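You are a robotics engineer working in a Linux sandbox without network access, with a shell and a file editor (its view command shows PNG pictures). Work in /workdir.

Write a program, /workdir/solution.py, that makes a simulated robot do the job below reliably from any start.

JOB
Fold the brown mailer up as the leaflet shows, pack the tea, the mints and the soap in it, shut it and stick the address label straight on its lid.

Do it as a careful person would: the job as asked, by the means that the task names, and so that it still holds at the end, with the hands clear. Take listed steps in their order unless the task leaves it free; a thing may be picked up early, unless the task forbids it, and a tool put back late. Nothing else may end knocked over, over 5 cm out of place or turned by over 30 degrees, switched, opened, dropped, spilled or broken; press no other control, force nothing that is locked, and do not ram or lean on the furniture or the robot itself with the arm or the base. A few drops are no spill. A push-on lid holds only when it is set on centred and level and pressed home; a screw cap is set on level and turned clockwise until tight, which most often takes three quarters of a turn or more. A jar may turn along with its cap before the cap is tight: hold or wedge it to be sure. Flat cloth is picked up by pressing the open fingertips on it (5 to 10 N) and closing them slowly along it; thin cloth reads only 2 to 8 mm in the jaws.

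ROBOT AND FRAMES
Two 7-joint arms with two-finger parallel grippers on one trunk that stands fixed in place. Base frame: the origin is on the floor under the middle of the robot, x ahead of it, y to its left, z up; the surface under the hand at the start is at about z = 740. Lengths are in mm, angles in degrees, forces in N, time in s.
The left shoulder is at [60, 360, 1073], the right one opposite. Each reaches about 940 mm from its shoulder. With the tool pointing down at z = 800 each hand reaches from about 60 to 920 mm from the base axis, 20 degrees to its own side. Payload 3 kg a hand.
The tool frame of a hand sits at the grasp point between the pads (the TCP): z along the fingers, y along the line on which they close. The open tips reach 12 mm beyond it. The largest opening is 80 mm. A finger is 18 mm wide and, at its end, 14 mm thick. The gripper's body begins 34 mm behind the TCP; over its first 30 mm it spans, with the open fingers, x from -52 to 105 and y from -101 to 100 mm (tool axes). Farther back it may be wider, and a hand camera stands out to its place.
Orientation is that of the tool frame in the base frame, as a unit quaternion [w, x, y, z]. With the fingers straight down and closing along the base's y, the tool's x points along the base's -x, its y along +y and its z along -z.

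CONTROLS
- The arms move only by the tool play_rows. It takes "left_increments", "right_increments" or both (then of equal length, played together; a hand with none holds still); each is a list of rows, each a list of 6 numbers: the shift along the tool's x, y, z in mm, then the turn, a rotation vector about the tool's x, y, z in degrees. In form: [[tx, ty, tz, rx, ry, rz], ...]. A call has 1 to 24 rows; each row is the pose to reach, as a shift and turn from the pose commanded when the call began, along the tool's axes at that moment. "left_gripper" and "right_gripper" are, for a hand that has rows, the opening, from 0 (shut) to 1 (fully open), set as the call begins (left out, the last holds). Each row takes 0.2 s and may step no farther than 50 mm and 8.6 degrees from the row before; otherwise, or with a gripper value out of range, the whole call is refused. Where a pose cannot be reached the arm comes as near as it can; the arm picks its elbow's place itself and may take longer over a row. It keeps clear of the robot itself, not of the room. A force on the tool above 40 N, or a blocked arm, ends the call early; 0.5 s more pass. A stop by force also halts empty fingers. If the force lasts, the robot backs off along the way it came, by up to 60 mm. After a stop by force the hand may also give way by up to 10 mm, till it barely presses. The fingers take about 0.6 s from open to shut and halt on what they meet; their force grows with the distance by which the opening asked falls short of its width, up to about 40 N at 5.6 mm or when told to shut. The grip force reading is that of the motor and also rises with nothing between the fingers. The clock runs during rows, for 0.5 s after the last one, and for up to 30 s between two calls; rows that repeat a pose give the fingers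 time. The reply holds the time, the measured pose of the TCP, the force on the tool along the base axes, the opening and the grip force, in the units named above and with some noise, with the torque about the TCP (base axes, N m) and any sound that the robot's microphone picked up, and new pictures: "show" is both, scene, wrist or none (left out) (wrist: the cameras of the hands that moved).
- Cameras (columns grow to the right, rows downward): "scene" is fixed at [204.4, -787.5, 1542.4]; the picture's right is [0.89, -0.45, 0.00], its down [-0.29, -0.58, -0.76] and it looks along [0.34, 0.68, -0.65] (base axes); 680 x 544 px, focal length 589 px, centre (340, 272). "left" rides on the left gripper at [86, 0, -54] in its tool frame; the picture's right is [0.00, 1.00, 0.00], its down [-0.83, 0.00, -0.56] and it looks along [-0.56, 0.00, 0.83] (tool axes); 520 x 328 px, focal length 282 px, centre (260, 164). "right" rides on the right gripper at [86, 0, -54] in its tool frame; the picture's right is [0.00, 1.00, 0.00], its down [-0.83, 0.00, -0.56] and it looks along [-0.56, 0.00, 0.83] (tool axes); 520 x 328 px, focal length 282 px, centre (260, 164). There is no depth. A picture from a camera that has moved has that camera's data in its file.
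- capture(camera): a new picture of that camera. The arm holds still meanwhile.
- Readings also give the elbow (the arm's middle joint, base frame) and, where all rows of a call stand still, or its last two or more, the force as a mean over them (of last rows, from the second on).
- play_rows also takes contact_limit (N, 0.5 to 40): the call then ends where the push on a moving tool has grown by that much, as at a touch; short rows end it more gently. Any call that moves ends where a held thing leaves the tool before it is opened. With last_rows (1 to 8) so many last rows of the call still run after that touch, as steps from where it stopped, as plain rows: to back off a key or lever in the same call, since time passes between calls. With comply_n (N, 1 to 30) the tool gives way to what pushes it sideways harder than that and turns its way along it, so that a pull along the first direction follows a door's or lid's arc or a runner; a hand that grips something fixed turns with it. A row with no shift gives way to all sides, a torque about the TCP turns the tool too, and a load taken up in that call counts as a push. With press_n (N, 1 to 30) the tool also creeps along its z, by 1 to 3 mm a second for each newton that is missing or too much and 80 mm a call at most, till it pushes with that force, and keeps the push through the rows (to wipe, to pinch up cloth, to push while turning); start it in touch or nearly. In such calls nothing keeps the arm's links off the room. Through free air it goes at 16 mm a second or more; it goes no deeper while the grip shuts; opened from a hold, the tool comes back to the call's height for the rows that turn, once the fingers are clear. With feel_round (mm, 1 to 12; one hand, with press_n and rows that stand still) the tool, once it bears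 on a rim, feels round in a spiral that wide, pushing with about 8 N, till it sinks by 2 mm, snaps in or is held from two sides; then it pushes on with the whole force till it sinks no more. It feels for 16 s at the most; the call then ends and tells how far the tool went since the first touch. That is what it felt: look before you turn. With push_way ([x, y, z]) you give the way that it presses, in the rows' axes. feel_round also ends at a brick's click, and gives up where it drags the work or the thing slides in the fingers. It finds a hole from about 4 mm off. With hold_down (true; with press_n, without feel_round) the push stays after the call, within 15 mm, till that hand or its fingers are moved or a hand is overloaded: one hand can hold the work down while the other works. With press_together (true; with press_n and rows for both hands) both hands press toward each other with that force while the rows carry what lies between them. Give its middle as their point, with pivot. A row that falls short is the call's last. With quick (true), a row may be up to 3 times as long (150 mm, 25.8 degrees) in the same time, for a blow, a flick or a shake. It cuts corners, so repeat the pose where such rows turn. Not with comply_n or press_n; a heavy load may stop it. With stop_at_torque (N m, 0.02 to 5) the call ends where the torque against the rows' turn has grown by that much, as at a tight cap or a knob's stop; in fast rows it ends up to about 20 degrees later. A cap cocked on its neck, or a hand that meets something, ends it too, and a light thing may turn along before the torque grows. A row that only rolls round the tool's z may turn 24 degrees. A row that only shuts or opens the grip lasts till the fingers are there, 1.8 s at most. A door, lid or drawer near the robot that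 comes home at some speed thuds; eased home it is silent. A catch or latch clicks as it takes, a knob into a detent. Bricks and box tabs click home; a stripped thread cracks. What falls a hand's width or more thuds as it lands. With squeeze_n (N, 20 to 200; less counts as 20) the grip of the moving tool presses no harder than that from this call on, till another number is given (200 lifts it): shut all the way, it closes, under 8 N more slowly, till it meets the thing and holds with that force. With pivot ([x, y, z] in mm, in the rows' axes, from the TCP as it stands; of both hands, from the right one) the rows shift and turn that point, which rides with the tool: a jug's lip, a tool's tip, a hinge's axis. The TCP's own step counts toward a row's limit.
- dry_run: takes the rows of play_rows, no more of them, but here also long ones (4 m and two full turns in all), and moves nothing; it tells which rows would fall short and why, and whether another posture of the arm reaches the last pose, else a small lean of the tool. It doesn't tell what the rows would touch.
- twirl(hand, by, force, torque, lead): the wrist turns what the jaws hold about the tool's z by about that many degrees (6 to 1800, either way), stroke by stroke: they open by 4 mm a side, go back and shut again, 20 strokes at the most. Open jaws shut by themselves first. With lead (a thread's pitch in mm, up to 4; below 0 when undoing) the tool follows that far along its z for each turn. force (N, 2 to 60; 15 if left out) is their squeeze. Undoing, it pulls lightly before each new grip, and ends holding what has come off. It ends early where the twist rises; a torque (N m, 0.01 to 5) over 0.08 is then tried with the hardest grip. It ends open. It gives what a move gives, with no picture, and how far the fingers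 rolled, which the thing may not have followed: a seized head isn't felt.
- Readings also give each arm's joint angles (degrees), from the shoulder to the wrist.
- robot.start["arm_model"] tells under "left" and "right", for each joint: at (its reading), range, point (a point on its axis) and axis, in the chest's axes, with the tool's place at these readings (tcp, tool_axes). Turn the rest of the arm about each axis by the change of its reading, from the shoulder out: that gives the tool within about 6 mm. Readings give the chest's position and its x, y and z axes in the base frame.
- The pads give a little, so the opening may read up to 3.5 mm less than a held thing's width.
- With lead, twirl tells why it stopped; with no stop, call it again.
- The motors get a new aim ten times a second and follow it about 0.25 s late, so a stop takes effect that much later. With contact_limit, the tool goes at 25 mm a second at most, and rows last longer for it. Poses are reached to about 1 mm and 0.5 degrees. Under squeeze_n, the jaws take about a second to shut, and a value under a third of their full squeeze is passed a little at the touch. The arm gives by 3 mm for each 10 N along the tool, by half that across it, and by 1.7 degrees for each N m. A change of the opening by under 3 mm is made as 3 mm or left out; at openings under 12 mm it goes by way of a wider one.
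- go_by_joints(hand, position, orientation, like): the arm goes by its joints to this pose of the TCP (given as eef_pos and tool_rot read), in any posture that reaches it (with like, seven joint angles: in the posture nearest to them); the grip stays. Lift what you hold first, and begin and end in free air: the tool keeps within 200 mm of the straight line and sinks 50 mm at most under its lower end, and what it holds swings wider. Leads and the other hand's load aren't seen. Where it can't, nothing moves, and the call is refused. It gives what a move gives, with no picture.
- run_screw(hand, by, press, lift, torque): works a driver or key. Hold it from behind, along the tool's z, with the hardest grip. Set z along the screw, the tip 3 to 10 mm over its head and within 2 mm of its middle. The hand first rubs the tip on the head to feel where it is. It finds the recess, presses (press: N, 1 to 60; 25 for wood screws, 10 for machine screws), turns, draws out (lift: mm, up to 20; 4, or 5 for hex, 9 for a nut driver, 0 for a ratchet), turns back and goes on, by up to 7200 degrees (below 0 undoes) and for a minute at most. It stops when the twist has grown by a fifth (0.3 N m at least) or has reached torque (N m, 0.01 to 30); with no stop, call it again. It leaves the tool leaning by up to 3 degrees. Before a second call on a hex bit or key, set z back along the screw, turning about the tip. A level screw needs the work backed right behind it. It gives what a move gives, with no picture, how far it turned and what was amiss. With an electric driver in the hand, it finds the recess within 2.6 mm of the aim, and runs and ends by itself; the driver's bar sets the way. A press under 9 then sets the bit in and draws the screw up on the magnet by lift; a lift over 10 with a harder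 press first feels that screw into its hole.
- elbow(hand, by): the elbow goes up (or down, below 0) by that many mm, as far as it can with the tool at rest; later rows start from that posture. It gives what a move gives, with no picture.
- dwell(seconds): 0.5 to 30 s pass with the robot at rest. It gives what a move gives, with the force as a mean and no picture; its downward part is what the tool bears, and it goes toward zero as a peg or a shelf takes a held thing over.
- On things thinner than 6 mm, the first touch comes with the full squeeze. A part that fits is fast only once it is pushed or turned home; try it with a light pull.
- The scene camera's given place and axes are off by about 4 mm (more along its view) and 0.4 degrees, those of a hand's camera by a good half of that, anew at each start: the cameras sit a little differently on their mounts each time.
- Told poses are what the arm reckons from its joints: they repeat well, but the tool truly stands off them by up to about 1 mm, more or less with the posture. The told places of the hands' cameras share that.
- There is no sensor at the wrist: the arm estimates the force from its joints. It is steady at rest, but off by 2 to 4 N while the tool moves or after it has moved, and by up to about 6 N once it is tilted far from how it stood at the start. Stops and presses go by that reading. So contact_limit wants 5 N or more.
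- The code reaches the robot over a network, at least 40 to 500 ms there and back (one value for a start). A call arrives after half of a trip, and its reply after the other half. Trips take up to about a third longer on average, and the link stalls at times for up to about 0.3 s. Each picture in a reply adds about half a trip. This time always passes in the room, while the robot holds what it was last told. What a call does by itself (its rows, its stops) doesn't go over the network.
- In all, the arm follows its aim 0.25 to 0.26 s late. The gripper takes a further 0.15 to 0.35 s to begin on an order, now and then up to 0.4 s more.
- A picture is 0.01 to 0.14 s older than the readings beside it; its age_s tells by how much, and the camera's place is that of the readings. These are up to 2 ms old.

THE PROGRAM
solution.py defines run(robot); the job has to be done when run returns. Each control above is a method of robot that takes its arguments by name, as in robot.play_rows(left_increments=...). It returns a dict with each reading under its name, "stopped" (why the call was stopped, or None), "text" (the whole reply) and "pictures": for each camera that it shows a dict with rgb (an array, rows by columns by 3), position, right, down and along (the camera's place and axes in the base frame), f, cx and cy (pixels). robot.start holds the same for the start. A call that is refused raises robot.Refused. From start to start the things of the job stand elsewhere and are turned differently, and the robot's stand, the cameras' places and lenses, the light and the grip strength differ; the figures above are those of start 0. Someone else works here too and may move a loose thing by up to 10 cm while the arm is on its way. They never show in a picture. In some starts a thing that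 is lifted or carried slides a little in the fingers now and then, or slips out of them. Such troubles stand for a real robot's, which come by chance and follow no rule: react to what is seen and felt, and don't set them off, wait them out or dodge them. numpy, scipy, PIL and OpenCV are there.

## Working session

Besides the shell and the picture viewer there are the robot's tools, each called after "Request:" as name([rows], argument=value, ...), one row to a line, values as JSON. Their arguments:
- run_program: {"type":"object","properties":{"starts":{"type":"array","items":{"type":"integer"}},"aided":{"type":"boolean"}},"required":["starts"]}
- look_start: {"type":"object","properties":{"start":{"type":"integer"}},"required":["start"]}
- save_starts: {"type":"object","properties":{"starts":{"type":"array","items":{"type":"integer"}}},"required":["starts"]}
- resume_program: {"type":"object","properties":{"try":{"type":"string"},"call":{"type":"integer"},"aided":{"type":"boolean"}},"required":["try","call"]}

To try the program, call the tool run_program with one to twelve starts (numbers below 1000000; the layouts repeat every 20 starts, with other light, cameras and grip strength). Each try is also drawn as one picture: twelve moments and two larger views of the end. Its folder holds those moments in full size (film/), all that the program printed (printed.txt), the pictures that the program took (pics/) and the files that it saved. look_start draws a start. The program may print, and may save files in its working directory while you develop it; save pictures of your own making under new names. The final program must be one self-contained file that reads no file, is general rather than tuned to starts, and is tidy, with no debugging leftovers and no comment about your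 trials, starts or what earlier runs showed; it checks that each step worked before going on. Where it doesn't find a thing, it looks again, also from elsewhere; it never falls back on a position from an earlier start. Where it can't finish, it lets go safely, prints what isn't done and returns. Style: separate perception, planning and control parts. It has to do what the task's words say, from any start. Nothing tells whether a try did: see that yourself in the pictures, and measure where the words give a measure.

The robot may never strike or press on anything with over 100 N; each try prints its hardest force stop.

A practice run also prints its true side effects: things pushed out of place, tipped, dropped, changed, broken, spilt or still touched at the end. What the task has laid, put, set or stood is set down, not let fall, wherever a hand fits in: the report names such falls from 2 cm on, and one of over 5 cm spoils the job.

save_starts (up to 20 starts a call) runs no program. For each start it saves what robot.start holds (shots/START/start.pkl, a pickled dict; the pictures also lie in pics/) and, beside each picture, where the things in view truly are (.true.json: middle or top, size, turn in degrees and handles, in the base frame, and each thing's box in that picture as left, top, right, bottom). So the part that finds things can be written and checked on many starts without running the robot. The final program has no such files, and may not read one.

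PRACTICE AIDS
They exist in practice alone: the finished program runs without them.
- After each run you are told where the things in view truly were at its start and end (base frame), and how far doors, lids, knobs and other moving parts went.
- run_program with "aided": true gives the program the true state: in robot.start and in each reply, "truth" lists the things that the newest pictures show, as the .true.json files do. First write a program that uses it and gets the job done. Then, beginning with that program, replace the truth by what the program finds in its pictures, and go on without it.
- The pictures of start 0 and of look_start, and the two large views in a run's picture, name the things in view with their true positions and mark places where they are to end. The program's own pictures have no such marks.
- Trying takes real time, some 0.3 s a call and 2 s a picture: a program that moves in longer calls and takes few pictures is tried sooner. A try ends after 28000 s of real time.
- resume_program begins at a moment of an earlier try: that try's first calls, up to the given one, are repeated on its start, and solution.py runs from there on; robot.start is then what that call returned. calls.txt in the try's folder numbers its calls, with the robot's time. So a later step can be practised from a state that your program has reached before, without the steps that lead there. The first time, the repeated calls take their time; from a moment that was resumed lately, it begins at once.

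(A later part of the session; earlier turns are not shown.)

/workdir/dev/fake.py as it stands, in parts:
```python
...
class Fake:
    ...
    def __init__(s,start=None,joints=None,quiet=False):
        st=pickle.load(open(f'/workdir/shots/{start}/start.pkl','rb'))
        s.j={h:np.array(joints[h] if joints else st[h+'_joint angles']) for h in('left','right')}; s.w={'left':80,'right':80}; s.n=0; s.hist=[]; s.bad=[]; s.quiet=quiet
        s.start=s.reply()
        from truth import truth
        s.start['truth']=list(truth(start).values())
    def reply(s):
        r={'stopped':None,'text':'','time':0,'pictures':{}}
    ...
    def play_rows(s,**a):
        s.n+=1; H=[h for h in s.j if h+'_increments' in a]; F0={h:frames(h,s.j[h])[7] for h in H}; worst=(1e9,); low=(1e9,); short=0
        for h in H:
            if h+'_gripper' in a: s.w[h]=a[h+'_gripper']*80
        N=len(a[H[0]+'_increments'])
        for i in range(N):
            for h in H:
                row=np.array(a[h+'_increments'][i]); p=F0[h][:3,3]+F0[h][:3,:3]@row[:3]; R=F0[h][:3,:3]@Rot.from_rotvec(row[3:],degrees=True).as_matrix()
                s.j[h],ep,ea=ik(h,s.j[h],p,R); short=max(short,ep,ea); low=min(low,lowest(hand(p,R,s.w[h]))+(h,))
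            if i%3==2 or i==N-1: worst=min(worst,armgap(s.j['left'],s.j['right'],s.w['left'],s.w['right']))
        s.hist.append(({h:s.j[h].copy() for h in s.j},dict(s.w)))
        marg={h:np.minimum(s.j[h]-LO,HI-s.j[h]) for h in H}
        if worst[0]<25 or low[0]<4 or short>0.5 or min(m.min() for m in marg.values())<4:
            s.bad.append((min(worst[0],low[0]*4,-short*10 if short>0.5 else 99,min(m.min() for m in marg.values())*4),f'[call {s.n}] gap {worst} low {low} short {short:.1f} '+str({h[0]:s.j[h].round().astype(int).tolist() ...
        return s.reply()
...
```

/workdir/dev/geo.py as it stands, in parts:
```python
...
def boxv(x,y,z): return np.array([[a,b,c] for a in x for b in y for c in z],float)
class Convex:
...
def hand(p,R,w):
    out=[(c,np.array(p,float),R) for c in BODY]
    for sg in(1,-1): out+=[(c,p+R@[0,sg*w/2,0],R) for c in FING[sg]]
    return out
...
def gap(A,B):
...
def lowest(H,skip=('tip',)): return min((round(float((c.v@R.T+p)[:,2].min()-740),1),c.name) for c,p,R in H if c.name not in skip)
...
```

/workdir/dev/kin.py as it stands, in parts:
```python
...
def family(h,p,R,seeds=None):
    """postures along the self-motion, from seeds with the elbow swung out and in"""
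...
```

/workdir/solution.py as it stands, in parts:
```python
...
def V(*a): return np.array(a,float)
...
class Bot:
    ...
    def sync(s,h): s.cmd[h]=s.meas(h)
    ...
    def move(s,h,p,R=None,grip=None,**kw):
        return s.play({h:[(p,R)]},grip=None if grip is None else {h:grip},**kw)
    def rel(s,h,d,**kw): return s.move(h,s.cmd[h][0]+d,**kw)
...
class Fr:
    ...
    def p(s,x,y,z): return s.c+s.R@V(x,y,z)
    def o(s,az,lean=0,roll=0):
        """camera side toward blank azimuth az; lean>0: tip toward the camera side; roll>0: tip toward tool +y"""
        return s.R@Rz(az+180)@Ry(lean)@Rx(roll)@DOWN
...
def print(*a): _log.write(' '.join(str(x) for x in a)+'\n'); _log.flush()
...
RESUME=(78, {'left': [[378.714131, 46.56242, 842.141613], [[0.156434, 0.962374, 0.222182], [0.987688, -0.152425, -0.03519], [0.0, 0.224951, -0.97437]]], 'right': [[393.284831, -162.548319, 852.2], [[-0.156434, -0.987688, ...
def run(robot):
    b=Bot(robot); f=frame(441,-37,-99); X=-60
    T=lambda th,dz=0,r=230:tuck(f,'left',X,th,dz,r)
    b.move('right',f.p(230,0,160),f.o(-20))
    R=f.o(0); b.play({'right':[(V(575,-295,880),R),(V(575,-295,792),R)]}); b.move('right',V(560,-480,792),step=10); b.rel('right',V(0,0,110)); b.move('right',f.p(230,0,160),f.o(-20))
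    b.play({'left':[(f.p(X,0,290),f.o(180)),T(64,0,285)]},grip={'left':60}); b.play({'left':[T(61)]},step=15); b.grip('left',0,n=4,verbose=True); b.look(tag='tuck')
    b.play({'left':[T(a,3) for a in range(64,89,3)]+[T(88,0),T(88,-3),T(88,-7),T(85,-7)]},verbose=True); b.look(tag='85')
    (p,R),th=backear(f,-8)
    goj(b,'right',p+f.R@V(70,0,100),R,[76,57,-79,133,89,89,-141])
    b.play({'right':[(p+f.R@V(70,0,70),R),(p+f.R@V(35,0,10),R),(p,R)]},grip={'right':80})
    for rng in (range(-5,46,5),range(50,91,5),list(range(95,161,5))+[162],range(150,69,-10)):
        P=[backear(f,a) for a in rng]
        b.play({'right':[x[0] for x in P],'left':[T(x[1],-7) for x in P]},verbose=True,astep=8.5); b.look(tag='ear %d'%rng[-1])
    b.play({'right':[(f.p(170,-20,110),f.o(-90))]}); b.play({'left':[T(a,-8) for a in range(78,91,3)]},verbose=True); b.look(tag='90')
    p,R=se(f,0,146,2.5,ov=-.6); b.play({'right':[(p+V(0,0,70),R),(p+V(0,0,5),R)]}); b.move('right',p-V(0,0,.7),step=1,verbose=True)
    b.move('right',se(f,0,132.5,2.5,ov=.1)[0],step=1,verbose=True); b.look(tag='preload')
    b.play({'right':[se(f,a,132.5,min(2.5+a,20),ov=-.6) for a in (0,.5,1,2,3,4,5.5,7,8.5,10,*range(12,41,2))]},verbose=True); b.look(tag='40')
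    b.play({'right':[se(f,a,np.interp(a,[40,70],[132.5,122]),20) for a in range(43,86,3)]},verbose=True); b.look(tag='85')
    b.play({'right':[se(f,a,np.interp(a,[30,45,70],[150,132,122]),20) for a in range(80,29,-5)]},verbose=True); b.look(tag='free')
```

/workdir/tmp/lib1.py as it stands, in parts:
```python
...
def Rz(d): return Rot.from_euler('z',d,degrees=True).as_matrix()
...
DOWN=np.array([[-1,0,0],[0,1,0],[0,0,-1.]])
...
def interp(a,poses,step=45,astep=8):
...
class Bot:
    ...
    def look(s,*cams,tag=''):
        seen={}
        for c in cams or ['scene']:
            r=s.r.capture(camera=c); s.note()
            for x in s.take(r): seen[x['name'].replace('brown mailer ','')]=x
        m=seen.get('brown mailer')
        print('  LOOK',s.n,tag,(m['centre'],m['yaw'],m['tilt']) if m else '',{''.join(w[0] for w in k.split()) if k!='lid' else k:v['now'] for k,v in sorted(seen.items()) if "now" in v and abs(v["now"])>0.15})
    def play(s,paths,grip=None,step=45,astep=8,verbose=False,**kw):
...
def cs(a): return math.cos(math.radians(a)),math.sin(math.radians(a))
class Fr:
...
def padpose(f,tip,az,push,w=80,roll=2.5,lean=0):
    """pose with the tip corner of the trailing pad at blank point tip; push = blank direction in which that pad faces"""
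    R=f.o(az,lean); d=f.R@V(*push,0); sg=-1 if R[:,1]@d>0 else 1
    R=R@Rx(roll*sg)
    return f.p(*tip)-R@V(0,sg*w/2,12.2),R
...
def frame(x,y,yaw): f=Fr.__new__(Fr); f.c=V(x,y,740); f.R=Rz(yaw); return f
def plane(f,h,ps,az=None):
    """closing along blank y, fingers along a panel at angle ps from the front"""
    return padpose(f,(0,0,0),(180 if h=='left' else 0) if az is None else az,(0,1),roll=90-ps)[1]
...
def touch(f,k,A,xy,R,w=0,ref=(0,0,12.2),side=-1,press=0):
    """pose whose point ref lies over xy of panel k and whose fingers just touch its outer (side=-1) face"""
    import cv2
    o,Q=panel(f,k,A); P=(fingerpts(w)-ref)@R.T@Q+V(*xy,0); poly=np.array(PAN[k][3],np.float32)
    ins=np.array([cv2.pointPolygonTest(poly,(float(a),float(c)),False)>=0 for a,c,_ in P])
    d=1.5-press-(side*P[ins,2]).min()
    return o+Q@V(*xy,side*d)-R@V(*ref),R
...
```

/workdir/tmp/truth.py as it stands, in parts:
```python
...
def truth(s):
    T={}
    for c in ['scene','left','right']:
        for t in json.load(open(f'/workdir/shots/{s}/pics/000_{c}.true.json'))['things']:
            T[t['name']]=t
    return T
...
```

Request:
resume_program(try="039_start9", call=78, aided=true)

```text
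start 9: the program crashed; ended at 118 s after 3 calls; force stops 1, the hardest at 40 N; side effects: none; picture: runs/041_start9/film.png
truly, at the start (base frame, mm): brown mailer middle [424.0, -83.0, 741.0], turned -100.0 degrees; tea middle [649.0, 225.0, 750.0], turned 138.0 degrees; brown mailer inside top [428.0, -83.0, 743.0], turned -100.0 degrees; mints middle [349.0, 289.0, 749.0], turned -126.0 degrees; soap middle [568.0, 356.0, 750.0], turned -34.0 degrees; address label middle [539.0, -387.0, 815.0], turned -125.0 degrees; brown mailer left inner wall middle [460.0, 121.0, 741.0], turned to 0.0 degrees (shut 90.0, open 0.0); brown mailer left wall top middle [453.0, 87.0, 741.0], turned to 0.0 degrees (shut 90.0, open 0.0); brown mailer left outer wall middle [447.0, 51.0, 741.0], turned to 0.0 degrees (shut 90.0, open 0.0); brown mailer left back ear middle [537.0, 27.0, 741.0], turned to 0.0 degrees (shut 90.0, open 0.0); brown mailer right lid wing middle [588.0, -229.0, 741.0], turned to 0.0 degrees (shut 90.0, open 0.0); brown mailer left front ear middle [354.0, 59.0, 741.0], turned to -0.0 degrees (shut 90.0, open 0.0); brown mailer lid middle [607.0, -115.0, 741.0], turned to -0.0 degrees (shut 90.0, open 0.0); brown mailer tuck flap middle [695.0, -130.0, 741.0], turned to -0.0 degrees (shut 90.0, open 0.0); label feeder middle [573.0, -411.0, 777.0], turned -125.0 degrees; brown mailer right back ear middle [493.0, -224.0, 741.0], turned to 0.0 degrees (shut 90.0, open 0.0)
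truly, at the end (base frame, mm): brown mailer middle [441.0, -37.0, 741.0], turned -99.0 degrees; brown mailer inside top [445.0, -38.0, 743.0], turned -99.0 degrees; soap middle [568.0, 356.0, 750.0], turned -34.0 degrees; address label middle [540.0, -432.0, 815.0], turned -120.0 degrees; brown mailer left front ear middle [393.0, 100.0, 772.0], turned to -1.3 degrees (shut 90.0, open 0.0); label feeder middle [575.0, -452.0, 777.0], turned -120.0 degrees; brown mailer front wall middle [373.0, -26.0, 773.0], turned to 76.4 degrees (shut 90.0, open 0.0); brown mailer left outer wall middle [463.0, 97.0, 742.0], turned to 0.0 degrees (shut 90.0, open 0.0); brown mailer left back ear middle [537.0, 77.0, 769.0], turned to 0.1 degrees (shut 90.0, open 0.0); brown mailer back wall middle [517.0, -49.0, 770.0], turned to 61.2 degrees (shut 90.0, open 0.0); brown mailer right front ear middle [384.0, -130.0, 778.0], turned to 88.0 degrees (shut 90.0, open 0.0); brown mailer left lid wing middle [580.0, 59.0, 852.0], turned to 0.3 degrees (shut 90.0, open 0.0); brown mailer right lid wing middle [543.0, -171.0, 852.0], turned to 0.1 degrees (shut 90.0, open 0.0); brown mailer right back ear middle [497.0, -175.0, 769.0], turned to 0.0 degrees (shut 90.0, open 0.0); brown mailer right inner wall middle [409.0, -242.0, 742.0], turned to -0.0 degrees (shut 90.0, open 0.0); brown mailer lid middle [561.0, -56.0, 851.0], turned to 0.1 degrees (shut 90.0, open 0.0)
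truly, parts that move: brown mailer left inner wall turns from 90 (shut) to 0 (open) degrees: 0 at the start, 0 to 0 on the way, 0 at the end; brown mailer left wall top turns from 90 (shut) to 0 (open) degrees: 0 at the start, 0 to 0 on the way, 0 at the end; brown mailer left outer wall turns from 90 (shut) to 0 (open) degrees: 0 at the start, 0 to 0 on the way, 0 at the end; brown mailer left back ear turns from 90 (shut) to 0 (open) degrees: 0 at the start, 0 to 0.1 on the way, 0.1 at the end; brown mailer right lid wing turns from 90 (shut) to 0 (open) degrees: 0 at the start, 0 to 0.1 on the way, 0.1 at the end; brown mailer left front ear turns from 90 (shut) to 0 (open) degrees: -0 at the start, -1.3 to -0 on the way, -1.3 at the end; brown mailer lid turns from 90 (shut) to 0 (open) degrees: -0 at the start, -0 to 0.1 on the way, 0.1 at the end; brown mailer tuck flap turns from 90 (shut) to 0 (open) degrees: -0 at the start, -0 to -0 on the way, -0 at the end
Traceback (most recent call last):
  File "solution.py", line 167, in run
    R=f.o(0); b.play({'right':[(V(575,-295,880),R),(V(575,-295,792),R)]}); b.move('right',V(560,-480,792),step=10); b.rel('right',V(0,0,110)); b.move('right',f.p(230,0,160),f.o(-20))
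                                                                           ~~~~~~^^^^^^^^^^^^^^^^^^^^^^^^^^^^^^^^^
  File "solution.py", line 76, in move
    return s.play({h:[(p,R)]},grip=None if grip is None else {h:grip},**kw)
           ~~~~~~^^^^^^^^^^^^^^^^^^^^^^^^^^^^^^^^^^^^^^^^^^^^^^^^^^^^^^^^^^
  File "solution.py", line 65, in play
    raise RuntimeError('short')
RuntimeError: short
```

```bash
cd /workdir; cut -c1-200 runs/041*/log.txt
```

```text
   TXT ['stopped in row 10 (right hand): the force on the tool passed its limit at 40 N (the readings are from after the stop); the commanded pose is now the measured one']
   #81 right p=[ 567.6 -365.5  792.9] err=[  7.6 114.5   0.9] rerr=[-0.2  0.   0.2] F=[-0.1, -0.5, -2.4] w=5.5 g=2.1
```

```bash
cd /workdir; python - <<'E'
s=open('runs/041_start9/solution.py').read()
body=s[s.index('def run(robot):'):].split('\n')
body[2:4]=["    b.sync('right')","    for i in range(4):","        try: b.move('right',V(565,-450,792),step=4,verbose=True); break","        except RuntimeError: b.sync('right')","    b.rel('right',V(0,10,110)); b.move('right',f.p(230,0,160),f.o(-20))"]
open('tmp/body2.py','w').write('\n'.join(body))
E
./mk 041 81 < tmp/body2.py; python dev/fake.py 9
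```

```text
Traceback (most recent call last):
  File "/workdir/dev/fake.py", line 51, in <module>
    with contextlib.redirect_stdout(io.StringIO()): m.run(f)
                                                    ~~~~~^^^
  File "/workdir/solution.py", line 171, in run
    b.play({'left':[(f.p(X,0,290),f.o(180)),T(64,0,285)]},grip={'left':60}); b.play({'left':[T(61)]},step=15); b.grip('left',0,n=4,verbose=True); b.look(tag='tuck')
                                            ^
NameError: name 'T' is not defined
```

Request:
resume_program(try="041_start9", call=81, aided=true)

```text
start 9: the program crashed; ended at 135 s after 8 calls; force stops 5, the hardest at 40 N; side effects: none; picture: runs/042_start9/film.png
truly, at the start (base frame, mm): brown mailer middle [424.0, -83.0, 741.0], turned -100.0 degrees; tea middle [649.0, 225.0, 750.0], turned 138.0 degrees; brown mailer inside top [428.0, -83.0, 743.0], turned -100.0 degrees; mints middle [349.0, 289.0, 749.0], turned -126.0 degrees; soap middle [568.0, 356.0, 750.0], turned -34.0 degrees; address label middle [539.0, -387.0, 815.0], turned -125.0 degrees; brown mailer left inner wall middle [460.0, 121.0, 741.0], turned to 0.0 degrees (shut 90.0, open 0.0); brown mailer left wall top middle [453.0, 87.0, 741.0], turned to 0.0 degrees (shut 90.0, open 0.0); brown mailer left outer wall middle [447.0, 51.0, 741.0], turned to 0.0 degrees (shut 90.0, open 0.0); brown mailer left back ear middle [537.0, 27.0, 741.0], turned to 0.0 degrees (shut 90.0, open 0.0); brown mailer right lid wing middle [588.0, -229.0, 741.0], turned to 0.0 degrees (shut 90.0, open 0.0); brown mailer left front ear middle [354.0, 59.0, 741.0], turned to -0.0 degrees (shut 90.0, open 0.0); brown mailer lid middle [607.0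, -115.0, 741.0], turned to -0.0 degrees (shut 90.0, open 0.0); brown mailer tuck flap middle [695.0, -130.0, 741.0], turned to -0.0 degrees (shut 90.0, open 0.0); label feeder middle [573.0, -411.0, 777.0], turned -125.0 degrees; brown mailer right back ear middle [493.0, -224.0, 741.0], turned to 0.0 degrees (shut 90.0, open 0.0)
truly, at the end (base frame, mm): brown mailer middle [441.0, -37.0, 741.0], turned -99.0 degrees; tea middle [649.0, 225.0, 750.0], turned 138.0 degrees; brown mailer inside top [445.0, -38.0, 743.0], turned -99.0 degrees; soap middle [568.0, 356.0, 750.0], turned -34.0 degrees; address label middle [534.0, -511.0, 815.0], turned -106.0 degrees; label feeder middle [573.0, -522.0, 777.0], turned -106.0 degrees; brown mailer left front ear middle [393.0, 100.0, 772.0], turned to -1.3 degrees (shut 90.0, open 0.0); brown mailer front wall middle [373.0, -26.0, 773.0], turned to 76.4 degrees (shut 90.0, open 0.0); brown mailer left outer wall middle [463.0, 97.0, 742.0], turned to 0.0 degrees (shut 90.0, open 0.0); brown mailer left back ear middle [537.0, 77.0, 769.0], turned to 0.1 degrees (shut 90.0, open 0.0); brown mailer back wall middle [517.0, -49.0, 770.0], turned to 61.2 degrees (shut 90.0, open 0.0); brown mailer right front ear middle [384.0, -130.0, 778.0], turned to 88.0 degrees (shut 90.0, open 0.0); brown mailer left lid wing middle [580.0, 59.0, 852.0], turned to 0.3 degrees (shut 90.0, open 0.0); brown mailer lid middle [561.0, -56.0, 851.0], turned to 0.1 degrees (shut 90.0, open 0.0); brown mailer right outer wall middle [420.0, -171.0, 742.0], turned to 0.2 degrees (shut 90.0, open 0.0); brown mailer right inner wall middle [409.0, -242.0, 742.0], turned to -0.0 degrees (shut 90.0, open 0.0)
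truly, parts that move: brown mailer left inner wall turns from 90 (shut) to 0 (open) degrees: 0 at the start, 0 to 0 on the way, 0 at the end; brown mailer left wall top turns from 90 (shut) to 0 (open) degrees: 0 at the start, 0 to 0 on the way, 0 at the end; brown mailer left outer wall turns from 90 (shut) to 0 (open) degrees: 0 at the start, 0 to 0 on the way, 0 at the end; brown mailer left back ear turns from 90 (shut) to 0 (open) degrees: 0 at the start, 0 to 0.1 on the way, 0.1 at the end; brown mailer right lid wing turns from 90 (shut) to 0 (open) degrees: 0 at the start, 0 to 0.1 on the way, 0.1 at the end; brown mailer left front ear turns from 90 (shut) to 0 (open) degrees: -0 at the start, -1.3 to -0 on the way, -1.3 at the end; brown mailer lid turns from 90 (shut) to 0 (open) degrees: -0 at the start, -0 to 0.1 on the way, 0.1 at the end; brown mailer tuck flap turns from 90 (shut) to 0 (open) degrees: -0 at the start, -0 to -0 on the way, -0 at the end
Traceback (most recent call last):
  File "solution.py", line 170, in run
    R=f.o(0); b.play({'right':[(V(575,-295,880),R),(V(575,-295,792),R)]}); b.move('right',V(560,-480,792),step=10); b.rel('right',V(0,0,110)); b.move('right',f.p(230,0,160),f.o(-20))
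                                                                           ~~~~~~^^^^^^^^^^^^^^^^^^^^^^^^^^^^^^^^^
  File "solution.py", line 76, in move
    return s.play({h:[(p,R)]},grip=None if grip is None else {h:grip},**kw)
           ~~~~~~^^^^^^^^^^^^^^^^^^^^^^^^^^^^^^^^^^^^^^^^^^^^^^^^^^^^^^^^^^
  File "solution.py", line 65, in play
    raise RuntimeError('short')
RuntimeError: short
```

```bash
cd /workdir; cut -c1-200 runs/042*/log.txt
```

```text
   TXT ['stopped in row 8 (right hand): the force on the tool passed its limit at 40 N (the readings are from after the stop); the commanded pose is now the measured one']
   #82 right p=[ 566.3 -383.6  793. ] err=[ 1.3 66.4  1. ] rerr=[ 0.2 -0.   0.2] F=[-0.3, 1.3, -1.0] w=0.1 g=0.6
   TXT ['stopped in row 9 (right hand): the force on the tool passed its limit at 40 N (the readings are from after the stop); the commanded pose is now the measured one']
   #83 right p=[ 566.5 -404.   795.6] err=[ 1.5 46.   3.6] rerr=[-0.4  0.3 -0.2] F=[0.2, 1.7, 0.2] w=0.1 g=0.2
   TXT ['stopped in row 11 (right hand): the force on the tool passed its limit at 40 N (the readings are from after the stop); the commanded pose is now the measured one']
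   #84 right p=[ 566.9 -432.   797.1] err=[ 1.9 18.   5.1] rerr=[-0.6  0.1 -0.2] F=[-0.8, -0.8, -0.9] w=0.0 g=0.0
   #85 right p=[ 566.2 -442.3  796.9] err=[1.2 7.7 4.9] rerr=[-0.5  0.  -0.2] F=[-1.9, 17.0, 10.2] w=0.8 g=2.4
   TXT ['stopped in row 17 (right hand): the force on the tool passed its limit at 40 N (the readings are from after the stop); the commanded pose is now the measured one']
   #89 right p=[ 562.5 -443.7  790.9] err=[ 2.5 36.3 -1.1] rerr=[ 0.1 -0.2 -0. ] F=[0.7, -0.4, -0.6] w=0.0 g=0.0
```

```bash
cd /workdir; python - <<'E'
s=open('runs/041_start9/solution.py').read()
body=s[s.index('def run(robot):'):].split('\n')
del body[3:5]
open('tmp/body2.py','w').write('\n'.join(body)); print('\n'.join(body[:5]))
E
./mk 042 87 < tmp/body2.py; python dev/fake.py 9
```

```text
def run(robot):
    b=Bot(robot); f=frame(441,-37,-99); X=-60
    T=lambda th,dz=0,r=230:tuck(f,'left',X,th,dz,r)
    b.play({'left':[(f.p(X,0,290),f.o(180)),T(64,0,285)]},grip={'left':60}); b.play({'left':[T(61)]},step=15); b.grip('left',0,n=4,verbose=True); b.look(tag='tuck')
    b.play({'left':[T(a,3) for a in range(64,89,3)]+[T(88,0),T(88,-3),T(88,-7),T(85,-7)]},verbose=True); b.look(tag='85')
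calls 117 flagged 1
[call 114] gap (21.0, 'lamp', 'body') low (101.2, 'shank', 'right') short 0.0 {'r': [87, 0, -52, 153, 49, 19, -2]}
```

Request:
resume_program(try="042_start9", call=87, aided=true)

```text
start 9: the program ran to its end; ended at 182 s after 30 calls; force stops 4, the hardest at 40 N; side effects: wo box flap is still touched; picture: runs/043_start9/film.png
truly, at the start (base frame, mm): brown mailer middle [424.0, -83.0, 741.0], turned -100.0 degrees; tea middle [649.0, 225.0, 750.0], turned 138.0 degrees; brown mailer inside top [428.0, -83.0, 743.0], turned -100.0 degrees; mints middle [349.0, 289.0, 749.0], turned -126.0 degrees; soap middle [568.0, 356.0, 750.0], turned -34.0 degrees; address label middle [539.0, -387.0, 815.0], turned -125.0 degrees; brown mailer left inner wall middle [460.0, 121.0, 741.0], turned to 0.0 degrees (shut 90.0, open 0.0); brown mailer left wall top middle [453.0, 87.0, 741.0], turned to 0.0 degrees (shut 90.0, open 0.0); brown mailer left outer wall middle [447.0, 51.0, 741.0], turned to 0.0 degrees (shut 90.0, open 0.0); brown mailer left back ear middle [537.0, 27.0, 741.0], turned to 0.0 degrees (shut 90.0, open 0.0); brown mailer right lid wing middle [588.0, -229.0, 741.0], turned to 0.0 degrees (shut 90.0, open 0.0); brown mailer left front ear middle [354.0, 59.0, 741.0], turned to -0.0 degrees (shut 90.0, open 0.0); brown mailer lid middle [607.0, -115.0, 741.0], turned to -0.0 degrees (shut 90.0, open 0.0); brown mailer tuck flap middle [695.0, -130.0, 741.0], turned to -0.0 degrees (shut 90.0, open 0.0); label feeder middle [573.0, -411.0, 777.0], turned -125.0 degrees; brown mailer right back ear middle [493.0, -224.0, 741.0], turned to 0.0 degrees (shut 90.0, open 0.0)
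truly, at the end (base frame, mm): brown mailer middle [433.0, -36.0, 742.0], turned -99.0 degrees; tea middle [649.0, 225.0, 750.0], turned 138.0 degrees; brown mailer inside top [437.0, -36.0, 743.0], turned -99.0 degrees; soap middle [568.0, 356.0, 750.0], turned -34.0 degrees; address label middle [534.0, -511.0, 815.0], turned -106.0 degrees; brown mailer tuck flap middle [502.0, -47.0, 955.0], turned to 1.7 degrees (shut 90.0, open 0.0); brown mailer right inner wall middle [400.0, -240.0, 742.0], turned to -0.4 degrees (shut 90.0, open 0.0); brown mailer right wall top middle [406.0, -205.0, 742.0], turned to -0.8 degrees (shut 90.0, open 0.0); brown mailer right lid wing middle [479.0, -161.0, 867.0], turned to 9.7 degrees (shut 90.0, open 0.0); brown mailer right back ear middle [475.0, -172.0, 773.0], turned to 3.5 degrees (shut 90.0, open 0.0); brown mailer right outer wall middle [411.0, -170.0, 742.0], turned to 0.8 degrees (shut 90.0, open 0.0); brown mailer left lid wing middle [520.0, 68.0, 867.0], turned to 0.3 degrees (shut 90.0, open 0.0); brown mailer lid middle [502.0, -47.0, 866.0], turned to 5.6 degrees (shut 90.0, open 0.0); brown mailer right front ear middle [375.0, -129.0, 778.0], turned to 87.9 degrees (shut 90.0, open 0.0); brown mailer back wall middle [498.0, -46.0, 774.0], turned to 83.7 degrees (shut 90.0, open 0.0); brown mailer left back ear middle [518.0, 79.0, 773.0], turned to 0.1 degrees (shut 90.0, open 0.0)
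truly, parts that move: brown mailer left inner wall turns from 90 (shut) to 0 (open) degrees: 0 at the start, 0 to 0 on the way, 0 at the end; brown mailer left wall top turns from 90 (shut) to 0 (open) degrees: 0 at the start, 0 to 0 on the way, 0 at the end; brown mailer left outer wall turns from 90 (shut) to 0 (open) degrees: 0 at the start, 0 to 0.1 on the way, 0.1 at the end; brown mailer left back ear turns from 90 (shut) to 0 (open) degrees: 0 at the start, 0 to 0.1 on the way, 0.1 at the end; brown mailer right lid wing turns from 90 (shut) to 0 (open) degrees: 0 at the start, 0 to 9.7 on the way, 9.7 at the end; brown mailer left front ear turns from 90 (shut) to 0 (open) degrees: -0 at the start, -1.3 to -0 on the way, -1.3 at the end; brown mailer lid turns from 90 (shut) to 0 (open) degrees: -0 at the start, -0 to 5.6 on the way, 5.6 at the end; brown mailer tuck flap turns from 90 (shut) to 0 (open) degrees: -0 at the start, -0 to 2.8 on the way, 1.7 at the end
```

```bash
cd /workdir; cut -c1-200 runs/043*/log.txt
```

```text
   #90 left p=[620.5  -5.2 943.8] err=[-0.8 -0.4  1.1] rerr=[-0.5 -0.3 -0.1] F=[-0.3, -0.9, 1.8] w=2.9 g=31.2
  LOOK 91 tuck ([441.0, -37.0, 742.0], -99.0, 0) {'bw': 61.3, 'llw': 0.3, 'rfe': 88.0, 'row': 0.2}
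   #92 left p=[530.8   8.9 970.8] err=[-0.1 -0.6  7.2] rerr=[-0.5 -0.3 -0.3] F=[0.8, 2.1, 14.3] w=2.9 g=31.1
  LOOK 93 85 ([435.0, -36.0, 742.0], -99.0, 0) {'bw': 82.1, 'llw': 0.3, 'lid': 1.6, 'rfe': 87.9, 'row': 0.4, 'tf': 1.7}
   #96 right p=[ 480.  -225.2  783.3] err=[-0.1  0.3  0. ] rerr=[ 0.4  0.1 -0. ] F=[-0.1, -0.1, -0.7] w=80.0 g=0.1
   #96 left p=[551.    5.4 967.2] err=[ 0.4 -1.   6.2] rerr=[-0.3 -0.4 -0.7] F=[2.4, 0.3, 11.5] w=2.9 g=31.2
  LOOK 97 ear 45 ([434.0, -35.0, 742.0], -100.0, 0) {'bw': 77.2, 'llw': 0.3, 'lid': 0.6, 'rbe': 3.5, 'rfe': 87.9, 'rlw': 9.7, 'row': 0.4, 'tf': 2.6}
   #98 right p=[ 440.4 -106.7  810.6] err=[-0.2 -0.1  0.2] rerr=[ 0.2 -0.1 -0.3] F=[-1.7, -0.1, -1.9] w=80.0 g=0.0
   #98 left p=[574.1   1.9 960.7] err=[ 0.4 -0.8  5.1] rerr=[-0.4 -0.4 -0.3] F=[3.1, -1.0, 7.6] w=2.9 g=31.2
  LOOK 99 ear 90 ([434.0, -35.0, 742.0], -99.0, 0) {'bw': 71.0, 'fw': 76.3, 'llw': 0.3, 'lid': 0.6, 'rbe': 3.5, 'rfe': 87.9, 'rlw': 9.7, 'row': 0.4, 'tf': 2.7}
   #100 right p=[487.5 -62.3 801.1] err=[ 0.4 -0.1  0.3] rerr=[ 0.4  0.  -0.3] F=[-2.1, -0.5, -2.1] w=80.0 g=0.0
   #100 left p=[5.816e+02 5.000e-01 9.581e+02] err=[ 0.3 -1.   4.9] rerr=[-0.5 -0.6 -0.3] F=[1.5, -0.8, 8.2] w=2.9 g=31.2
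  LOOK 101 ear 162 ([434.0, -35.0, 742.0], -99.0, 0) {'bw': 69.0, 'fw': 76.3, 'llw': 0.3, 'lid': 0.7, 'rbe': 3.5, 'rfe': 87.9, 'rlw': 9.7, 'row': 0.4, 'tf': 2.8}
   #102 right p=[ 429.7 -125.4  804.1] err=[-0.   0.5  0.6] rerr=[ 0.5 -0.2 -0.1] F=[-1.6, 0.2, -0.7] w=80.0 g=0.1
   #102 left p=[564.1   3.5 963.6] err=[ 0.6 -0.8  5.3] rerr=[-0.4 -0.1 -0.2] F=[3.6, -1.9, 9.6] w=2.9 g=30.8
  LOOK 103 ear 70 ([434.0, -36.0, 742.0], -99.0, 0) {'bw': 72.9, 'fw': 76.3, 'llw': 0.3, 'lid': 1.9, 'rbe': 3.5, 'rfe': 87.9, 'rlw': 9.7, 'row': 0.4, 'tf': 2.2}
   #105 left p=[512.2  11.8 971.6] err=[ 1.1 -0.8  8.1] rerr=[-0.5 -0.9 -0.2] F=[2.0, 2.3, 17.4] w=2.9 g=31.0
  LOOK 106 90 ([433.0, -36.0, 742.0], -99.0, 0) {'bw': 83.9, 'fw': 76.3, 'llw': 0.3, 'lid': 5.1, 'rbe': 3.5, 'rfe': 87.9, 'rlw': 9.7, 'row': 0.4, 'tf': 2.0}
   #108 right p=[ 407.6 -243.3  754.9] err=[-0.6  0.9  1.1] rerr=[ 0.1 -0.4  0. ] F=[1.2, 0.1, 2.4] w=80.0 g=0.1
   #109 right p=[ 409.5 -232.7  754.2] err=[-0.8 -1.8  0.4] rerr=[-0.2 -0.1 -0.3] F=[-0.8, -6.1, 3.4] w=80.0 g=0.1
  LOOK 110 preload ([433.0, -36.0, 742.0], -99.0, 0) {'bw': 84.0, 'llw': 0.3, 'lid': 5.3, 'rbe': 3.5, 'rfe': 87.9, 'rlw': 9.7, 'row': 0.4, 'tf': 1.7}
   #112 right p=[ 413.8 -207.1  851.3] err=[-0.3  0.   0. ] rerr=[ 0.2 -0.1  0. ] F=[1.4, -2.6, -2.1] w=80.0 g=0.0
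  LOOK 113 40 ([433.0, -36.0, 742.0], -99.0, 0) {'bw': 83.7, 'fw': 76.3, 'llw': 0.3, 'lid': 5.6, 'rbe': 3.5, 'rfe': 87.9, 'riw': -0.4, 'rlw': 9.7, 'row': 0.8, 'rwt': -0.8, 'tf': 1.7}
   #114 right p=[ 427.8 -117.8  888.7] err=[-0.4  0.1  0.6] rerr=[ 0.2 -0.1  0. ] F=[-0.3, 0.7, -0.8] w=80.0 g=0.1
  LOOK 115 85 ([433.0, -36.0, 742.0], -99.0, 0) {'bw': 83.7, 'fw': 76.3, 'llw': 0.3, 'lid': 5.6, 'rbe': 3.5, 'rfe': 87.9, 'riw': -0.4, 'rlw': 9.7, 'row': 0.8, 'rwt': -0.8, 'tf': 1.7}
   #116 right p=[ 409.3 -234.6  839.7] err=[-0.3  0.4 -0.6] rerr=[ 0.2 -0.1  0. ] F=[-0.2, 1.3, -0.2] w=80.0 g=0.0
  LOOK 117 free ([433.0, -36.0, 742.0], -99.0, 0) {'bw': 83.7, 'llw': 0.3, 'lid': 5.6, 'rbe': 3.5, 'rfe': 87.9, 'riw': -0.4, 'rlw': 9.7, 'row': 0.8, 'rwt': -0.8, 'tf': 1.7}
```

```bash
cd /workdir
cat tmp/body.py; cat > tmp/t5.py <<'E'
exec(open('/workdir/dev/opt.py').read())
import kin
for xh,y0 in((400,0),(450,0),(500,0),(450,120),(450,-80)):
    f=frame(xh-61.5,y0,-90)
    for name,h,(p,R) in (('pinch180','left',(f.p(-70,61.5+53,124.5),plane(f,'left',180))),('pinch160','left',(f.p(-70,61.5+50,142),plane(f,'left',160))),
        ('work60','left',(f.p(-135,61.5+125,60),f.o(-90,60))),('work60b','left',(f.p(-90,61.5+50,60),f.o(-90,60))),('work75','left',(f.p(-135,61.5+125,60),f.o(-90,75)))):
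        F=kin.family(h,p,R); F.sort(key=lambda r:-np.minimum(r-kin.LO,kin.HI-r).min())
        print(xh,y0,name,[(int(np.minimum(r-kin.LO,kin.HI-r).min()),r.round().astype(int).tolist()) for r in F[:1]],len(F))
E
python tmp/t5.py
```

```text
def run(robot):
    b=Bot(robot); b.look(); f=Fr(b); g=frame(440,-20,-90)
    b.move('left',V(450,400,1000))
    drag(b,f,g); b.look(tag='dragged'); f=Fr(b) if b.T['brown mailer']['yaw']!=-100 else g
    pass1(b,f); f.c=f.p(0,3,0); X=-75
    b.play({'right':[(f.p(-15,90,26),None),(f.p(55,90,26),None)]}); press_back(b,f,55)
    b.play({'left':[fe(f,X,14,215,25,44),fe(f,X,5,215,25,44),fe(f,X,5,176,25,44)]},grip={'left':44})
    b.play({'left':[fe(f,X,a,np.interp(a,[10,55],[176,168]),25,44) for a in np.arange(10,56,5)]},verbose=True); b.look(tag='55')
    b.play({'left':[swing(f,X,60,4)]}); b.grip('left',0,n=5,verbose=True); b.look(tag='pinched')
    b.play({'left':[swing(f,X,a,4,dz=-np.interp(a,[58,74],[0,5])) for a in np.arange(62,75,4)]},verbose=True); b.look(tag='74')
    b.play({'right':[(f.p(55,100,30),None),(f.p(150,170,90),None),(f.p(330,100,250),f.o(-90))]}); b.rep('left'); b.look(tag='holder gone')
    b.play({'left':[swing(f,X,a,4,dz=-5) for a in np.arange(78,103,4)]},verbose=True); b.look(tag='102')
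    b.play({'left':[swing(f,X,a,4-(a-102)/4,dz=-5) for a in np.arange(106,131,4)]},verbose=True); b.look(tag='130')
400 0 pinch180 [(37, [21, 62, 3, 72, 30, 131, -66])] 9
400 0 pinch160 [(54, [22, 45, 4, 90, 24, 111, -69])] 9
400 0 work60 [(44, [11, 55, 10, 81, 11, 102, 18])] 8
400 0 work60b [(52, [32, 46, -7, 97, 26, 96, 12])] 8
400 0 work75 [(30, [17, 68, 0, 61, 20, 123, 16])] 8
450 0 pinch180 [(24, [19, 75, 4, 48, 33, 141, -59])] 7
450 0 pinch160 [(45, [21, 53, 3, 74, 23, 118, -68])] 8
450 0 work60 [(33, [11, 65, 10, 61, 9, 112, 19])] 8
450 0 work60b [(45, [30, 54, -9, 83, 26, 103, 12])] 9
450 0 work75 [] 0
500 0 pinch180 [] 0
500 0 pinch160 [(32, [19, 67, 3, 49, 24, 129, -64])] 7
500 0 work60 [] 0
500 0 work60b [(35, [14, 63, 12, 66, 11, 108, 22])] 8
500 0 work75 [] 0
450 120 pinch180 [(34, [15, 64, -3, 66, 21, 139, -77])] 7
450 120 pinch160 [(52, [15, 46, -2, 86, 16, 116, -79])] 8
450 120 work60 [(40, [5, 59, 5, 72, 4, 109, 9])] 8
450 120 work60b [(51, [7, 47, 7, 94, 8, 97, 12])] 7
450 120 work75 [(21, [10, 77, -5, 44, 13, 134, 7])] 8
450 -80 pinch180 [] 0
450 -80 pinch160 [(36, [24, 62, 7, 59, 28, 121, -59])] 7
450 -80 work60 [(22, [17, 76, 13, 41, 12, 118, 27])] 7
450 -80 work60b [(39, [33, 60, -6, 71, 29, 106, 20])] 7
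450 -80 work75 [] 0
```

```bash
cd /workdir; cat >> tmp/lib1.py <<'E'
OTHER={'left':'right','right':'left'}
def turnto(b,h,p,R,grip=None):
    """travel with the wrist turning the way that stays inside its range"""
    p0,R0=b.cmd[h]; yaw=lambda R:math.degrees(math.atan2(-R[1,0],-R[0,0])); lo=-250 if h=='left' else -110
    a,c=[(yaw(x)-lo)%360+lo for x in(R0,R)]; n=max(1,int(abs(c-a)//60)+1)
    b.play({h:[(p0+(p-p0)*i/n,Rz(a+(c-a)*i/n)@DOWN) for i in range(1,n)]+[(p,R)]},grip=None if grip is None else {h:grip})
def park(b,h):
    p=b.cmd[h][0]; b.move(h,V(p[0],p[1],max(p[2],900))); b.move(h,V(430,300 if h=='left' else -300,960))
def ep(f,sg,x0,yc,az,a,r,roll,ov=0,w=80):
    c,s=cs(a); return padpose(f,(sg*(x0+r*c+1.5*s),yc,r*s+1.5-1.5*c-ov),az,(-sg,0),roll=roll,w=w)
def foldflat(b,f,sg,x0,L,yc,az,hold_xy,pre=2.0,top=176,tag=''):
    w='right' if sg>0 else 'left'; h=OTHER[w]; e=lambda *a,**k:ep(f,sg,x0,yc,az,*a,**k)
    RH=f.o(-az,-20); turnto(b,h,f.p(*hold_xy,160),RH,80); b.move(h,f.p(*hold_xy,30)); b.move(h,f.p(*hold_xy,20)); b.move(h,f.p(*hold_xy,10),step=1.5,verbose=True)
    p,R=e(0,L+7,2.5); turnto(b,w,p+V(0,0,170),R,80); b.play({w:[(p+V(0,0,20),R),(p+V(0,0,5),R)]})
    b.play({w:[(p+V(0,0,-.3),R),(e(0,L-pre,2.5)[0]+V(0,0,-.3),R)]},step=1,verbose=True)
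    b.play({w:[e(a,L-pre,2.5+a,ov=-.3) for a in (0,1,2,4,6,8,10,*range(13,41,3))]},verbose=True); b.look(tag=tag+' 40')
    b.play({w:[e(a,np.interp(a,[14,22,40],[L+10,L+3,L-pre]),max(a,25)) for a in np.arange(37,12,-3)]}); b.look(tag=tag+' free')
    b.play({w:[e(3,L+10,25),e(3,L-5,25)]},step=5,verbose=True)
    b.play({w:[e(a,np.interp(a,[3,40,70],[L-5,L-8,L-13]),np.interp(a,[50,100],[25,3])) for a in list(range(7,top-3,6))+[top]]},verbose=True); b.look(tag=tag+' top')
    b.play({w:[e(a,L-13,3) for a in range(top-10,69,-10)]}); b.rel(w,V(0,0,100)); b.look(tag=tag+' rest')
    park(b,w); park(b,h)
E
python - <<'E'
import re
s=open('/workdir/dev/fake.py').read()
s=s.replace("        s.start['truth']=list(truth(start).values())\n","""        T=truth(start); s.start['truth']=list(T.values()); s.obst=[]
        for t in T.values():
            if t['name']=='label feeder':
                Q=Rot.from_euler('z',t['yaw'],degrees=True).as_matrix(); s.obst=[(Convex('feeder',boxv((-62,62),(-62,62),(0,77)),10),np.array([*t['centre'][:2],740.]),Q)]
""")
s=s.replace("low=min(low,lowest(hand(p,R,s.w[h]))+(h,))\n","low=min(low,lowest(hand(p,R,s.w[h]))+(h,))\n                if s.obst and (i%3==2 or i==N-1) and p[2]<900: worst=min(worst,gap(hand(p,R,s.w[h]),s.obst))\n")
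open('/workdir/dev/fake.py','w').write(s)
E
./mk <<'E'
def run(robot):
    b=Bot(robot); b.look(); f=frame(424,-83,-100); park(b,'left'); park(b,'right')
    for sg,sy in((-1,1),(1,1),(-1,-1),(1,-1)):
        foldflat(b,f,sg,99.9,57.6,sy*95,sy*90,(-sg*25,-sy*10),tag=str((sg,sy)))
E
python dev/fake.py 9
```

```text
calls 97 flagged 27
[call 81] gap (25.6, 'l5c', 'cable') low (21.5, 'shank', 'right') short 54.6 {'r': [132, -2, -100, 174, 1, 2, 42]}
[call 88] gap (-21.0, 'l5c', 'l7') low (69.1, 'shank', 'right') short 34.0 {'r': [137, -20, -104, 158, -54, 21, 92]}
[call 89] gap (-24.0, 'l5c', 'l7') low (78.0, 'shank', 'right') short 0.0 {'r': [151, -23, -118, 155, -61, 20, 98]}
[call 94] gap (-22.1, 'l5b', 'body') low (216.3, 'shank', 'right') short 0.0 {'r': [90, -46, -57, 164, -48, 51, 84]}
```

```bash
cd /workdir; ./mk <<'E'
def run(robot):
    b=Bot(robot); b.look(); park(b,'left'); h='right'
    for lean,roll,d,turn,F in ((30,0,(25,0),8,4),(-20,0,(0,25),-8,4),(45,0,(25,0),8,4),(30,0,(-25,0),-8,7),(0,30,(0,25),0,4),(0,0,(25,0),10,2)):
        f=Fr(b); yaw=b.T['brown mailer']['yaw']; g=frame(f.c[0]+d[0],f.c[1]+d[1],yaw+turn)
        P=lambda f,pr:touch(f,'base',{},(0,20),f.o(-90,lean,roll),80,side=1,press=pr)
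        b.play({h:[P(f,-60),P(f,-5)]},grip={h:80}); b.play({h:[P(f,F)]},step=1.2,verbose=True)
        b.play({h:[P(g,F)]},step=4,astep=1.5,verbose=True); b.play({h:[P(g,-60)]}); b.move(h,V(430,-250,980)); b.look(tag=str((lean,roll,F,g.c[:2],yaw+turn)))
E
python dev/fake.py 9
```

```text
calls 39 flagged 3
[call 11] gap (144.5, 'body', 'feeder') low (15.1, 'shank', 'right') short 0.0 {'r': [64, 32, -32, 139, -70, -2, 118]}
[call 12] gap (159.0, 'body', 'body') low (15.1, 'shank', 'right') short 0.0 {'r': [59, 31, -23, 137, -59, 6, 116]}
[call 10] gap (145.0, 'body', 'feeder') low (24.1, 'shank', 'right') short 0.0 {'r': [62, 30, -30, 140, -68, 0, 115]}
```

Request:
run_program(starts=[9], aided=true)

```text
start 9: the program ran to its end; ended at 60 s after 39 calls; force stops 0; side effects: none; picture: runs/044_start9/film.png
truly, at the start (base frame, mm): brown mailer middle [424.0, -83.0, 741.0], turned -100.0 degrees; tea middle [649.0, 225.0, 750.0], turned 138.0 degrees; brown mailer inside top [428.0, -83.0, 743.0], turned -100.0 degrees; mints middle [349.0, 289.0, 749.0], turned -126.0 degrees; soap middle [568.0, 356.0, 750.0], turned -34.0 degrees; address label middle [539.0, -387.0, 815.0], turned -125.0 degrees; brown mailer left inner wall middle [460.0, 121.0, 741.0], turned to 0.0 degrees (shut 90.0, open 0.0); brown mailer left wall top middle [453.0, 87.0, 741.0], turned to 0.0 degrees (shut 90.0, open 0.0); brown mailer left outer wall middle [447.0, 51.0, 741.0], turned to 0.0 degrees (shut 90.0, open 0.0); brown mailer left back ear middle [537.0, 27.0, 741.0], turned to 0.0 degrees (shut 90.0, open 0.0); brown mailer right lid wing middle [588.0, -229.0, 741.0], turned to 0.0 degrees (shut 90.0, open 0.0); brown mailer left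 front ear middle [354.0, 59.0, 741.0], turned to -0.0 degrees (shut 90.0, open 0.0); brown mailer lid middle [607.0, -115.0, 741.0], turned to -0.0 degrees (shut 90.0, open 0.0); brown mailer tuck flap middle [695.0, -130.0, 741.0], turned to -0.0 degrees (shut 90.0, open 0.0); label feeder middle [573.0, -411.0, 777.0], turned -125.0 degrees; brown mailer right back ear middle [493.0, -224.0, 741.0], turned to 0.0 degrees (shut 90.0, open 0.0)
truly, at the end (base frame, mm): brown mailer middle [458.0, -42.0, 742.0], turned -99.0 degrees; tea middle [649.0, 225.0, 750.0], turned 138.0 degrees; brown mailer inside top [462.0, -43.0, 743.0], turned -99.0 degrees; mints middle [349.0, 289.0, 749.0], turned -126.0 degrees; soap middle [568.0, 356.0, 750.0], turned -34.0 degrees; address label middle [539.0, -387.0, 815.0], turned -125.0 degrees; brown mailer right inner wall middle [425.0, -247.0, 742.0], turned to -0.0 degrees (shut 90.0, open 0.0); brown mailer right wall top middle [431.0, -212.0, 742.0], turned to 0.0 degrees (shut 90.0, open 0.0); brown mailer right outer wall middle [436.0, -177.0, 742.0], turned to 0.0 degrees (shut 90.0, open 0.0); brown mailer left inner wall middle [491.0, 162.0, 742.0], turned to -0.0 degrees (shut 90.0, open 0.0); brown mailer right back ear middle [529.0, -183.0, 742.0], turned to 0.0 degrees (shut 90.0, open 0.0); brown mailer right front ear middle [346.0, -154.0, 742.0], turned to 0.0 degrees (shut 90.0, open 0.0); brown mailer left wall top middle [485.0, 127.0, 742.0], turned to -0.0 degrees (shut 90.0, open 0.0); label feeder middle [573.0, -411.0, 777.0], turned -125.0 degrees; brown mailer left outer wall middle [479.0, 92.0, 742.0], turned to 0.0 degrees (shut 90.0, open 0.0); brown mailer right lid wing middle [625.0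, -187.0, 742.0], turned to 0.0 degrees (shut 90.0, open 0.0)
truly, parts that move: brown mailer left inner wall turns from 90 (shut) to 0 (open) degrees: 0 at the start, 0 to 0 on the way, -0 at the end; brown mailer left wall top turns from 90 (shut) to 0 (open) degrees: 0 at the start, 0 to 0 on the way, -0 at the end; brown mailer left outer wall turns from 90 (shut) to 0 (open) degrees: 0 at the start, 0 to 0 on the way, 0 at the end; brown mailer left back ear turns from 90 (shut) to 0 (open) degrees: 0 at the start, 0 to 0 on the way, 0 at the end; brown mailer right lid wing turns from 90 (shut) to 0 (open) degrees: 0 at the start, 0 to 0 on the way, 0 at the end; brown mailer left front ear turns from 90 (shut) to 0 (open) degrees: -0 at the start, -0 to -0 on the way, 0 at the end; brown mailer lid turns from 90 (shut) to 0 (open) degrees: -0 at the start, -0 to -0 on the way, 0 at the end; brown mailer tuck flap turns from 90 (shut) to 0 (open) degrees: -0 at the start, -0 to -0 on the way, -0 at the end
```

```bash
cd /workdir; cut -c1-200 runs/044*/log.txt
```

```text
  LOOK 1  ([424.0, -83.0, 741.0], -100.0, 0) {}
   #5 right p=[449.5 -87.2 757.8] err=[-0.2  0.3  3.8] rerr=[0.1 0.1 0. ] F=[-5.0, -3.8, 11.1] w=80.0 g=0.1
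   #6 right p=[475.4 -83.6 758. ] err=[0.3 0.3 4. ] rerr=[-0.   0.3 -0.3] F=[-5.3, -2.3, 12.7] w=80.0 g=0.0
  LOOK 9 (30, 0, 4, array([449., -83.]), -92.0) ([445.0, -82.0, 742.0], -96.0, 0) {}
   #11 right p=[460.1 -83.7 757.5] err=[-0.6 -0.   4. ] rerr=[ 0.  -0.1 -0.2] F=[-1.2, -2.1, 8.7] w=80.0 g=0.0
   #12 right p=[459.9 -61.8 757.4] err=[-0.5 -1.   3.9] rerr=[-0.   0.1  0.3] F=[-3.4, -2.9, 9.2] w=80.0 g=0.0
  LOOK 15 (-20, 0, 4, array([445., -57.]), -104.0) ([445.0, -65.0, 742.0], -99.0, 0) {}
   #17 right p=[473.  -69.6 757.9] err=[-0.3 -0.1  4.1] rerr=[0.  0.1 0.1] F=[-4.9, -3.0, 11.1] w=80.0 g=0.1
   #18 right p=[497.6 -64.6 758. ] err=[-1.   0.9  4.2] rerr=[-0.   0.2 -0.2] F=[-2.8, -2.5, 10.5] w=80.0 g=0.1
  LOOK 21 (45, 0, 4, array([470., -65.]), -91.0) ([466.0, -63.0, 742.0], -95.0, 0) {}
   #23 right p=[492.2 -65.5 757.9] err=[ 0.2 -0.2  6.9] rerr=[-0.  0.  0.] F=[-5.8, -5.0, 20.0] w=80.0 g=0.1
   #24 right p=[471.  -68.7 758.1] err=[4.6 0.2 7.1] rerr=[-0.  -0.6  0.3] F=[6.2, -2.6, 15.2] w=80.0 g=0.1
  LOOK 27 (30, 0, 7, array([441., -63.]), -103.0) ([446.0, -64.0, 742.0], -100.0, 0) {}
   #29 right p=[464.6 -73.3 779.4] err=[-0.   0.2  2.7] rerr=[-0.5  0.1 -0.1] F=[-2.7, -0.7, 7.9] w=79.3 g=0.1
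   #30 right p=[465.2 -50.7 779.3] err=[ 0.6 -2.2  2.6] rerr=[-1.  -0.  -0.2] F=[-1.3, -4.2, 7.6] w=80.0 g=0.0
  LOOK 33 (0, 30, 4, array([446., -39.]), -100.0) ([447.0, -43.0, 741.0], -101.0, 0) {}
   #35 right p=[466.3 -46.7 755.3] err=[-0.3  0.1  2.1] rerr=[ 0.   0.  -0.1] F=[-2.8, -2.0, 4.7] w=80.0 g=0.1
   #36 right p=[491.6 -43.1 755.3] err=[-0.4  0.2  2.1] rerr=[ 0.   0.  -0.1] F=[-3.1, 1.2, 5.0] w=80.0 g=0.1
  LOOK 39 (0, 0, 2, array([472., -43.]), -91.0) ([458.0, -42.0, 742.0], -99.0, 0) {}
```

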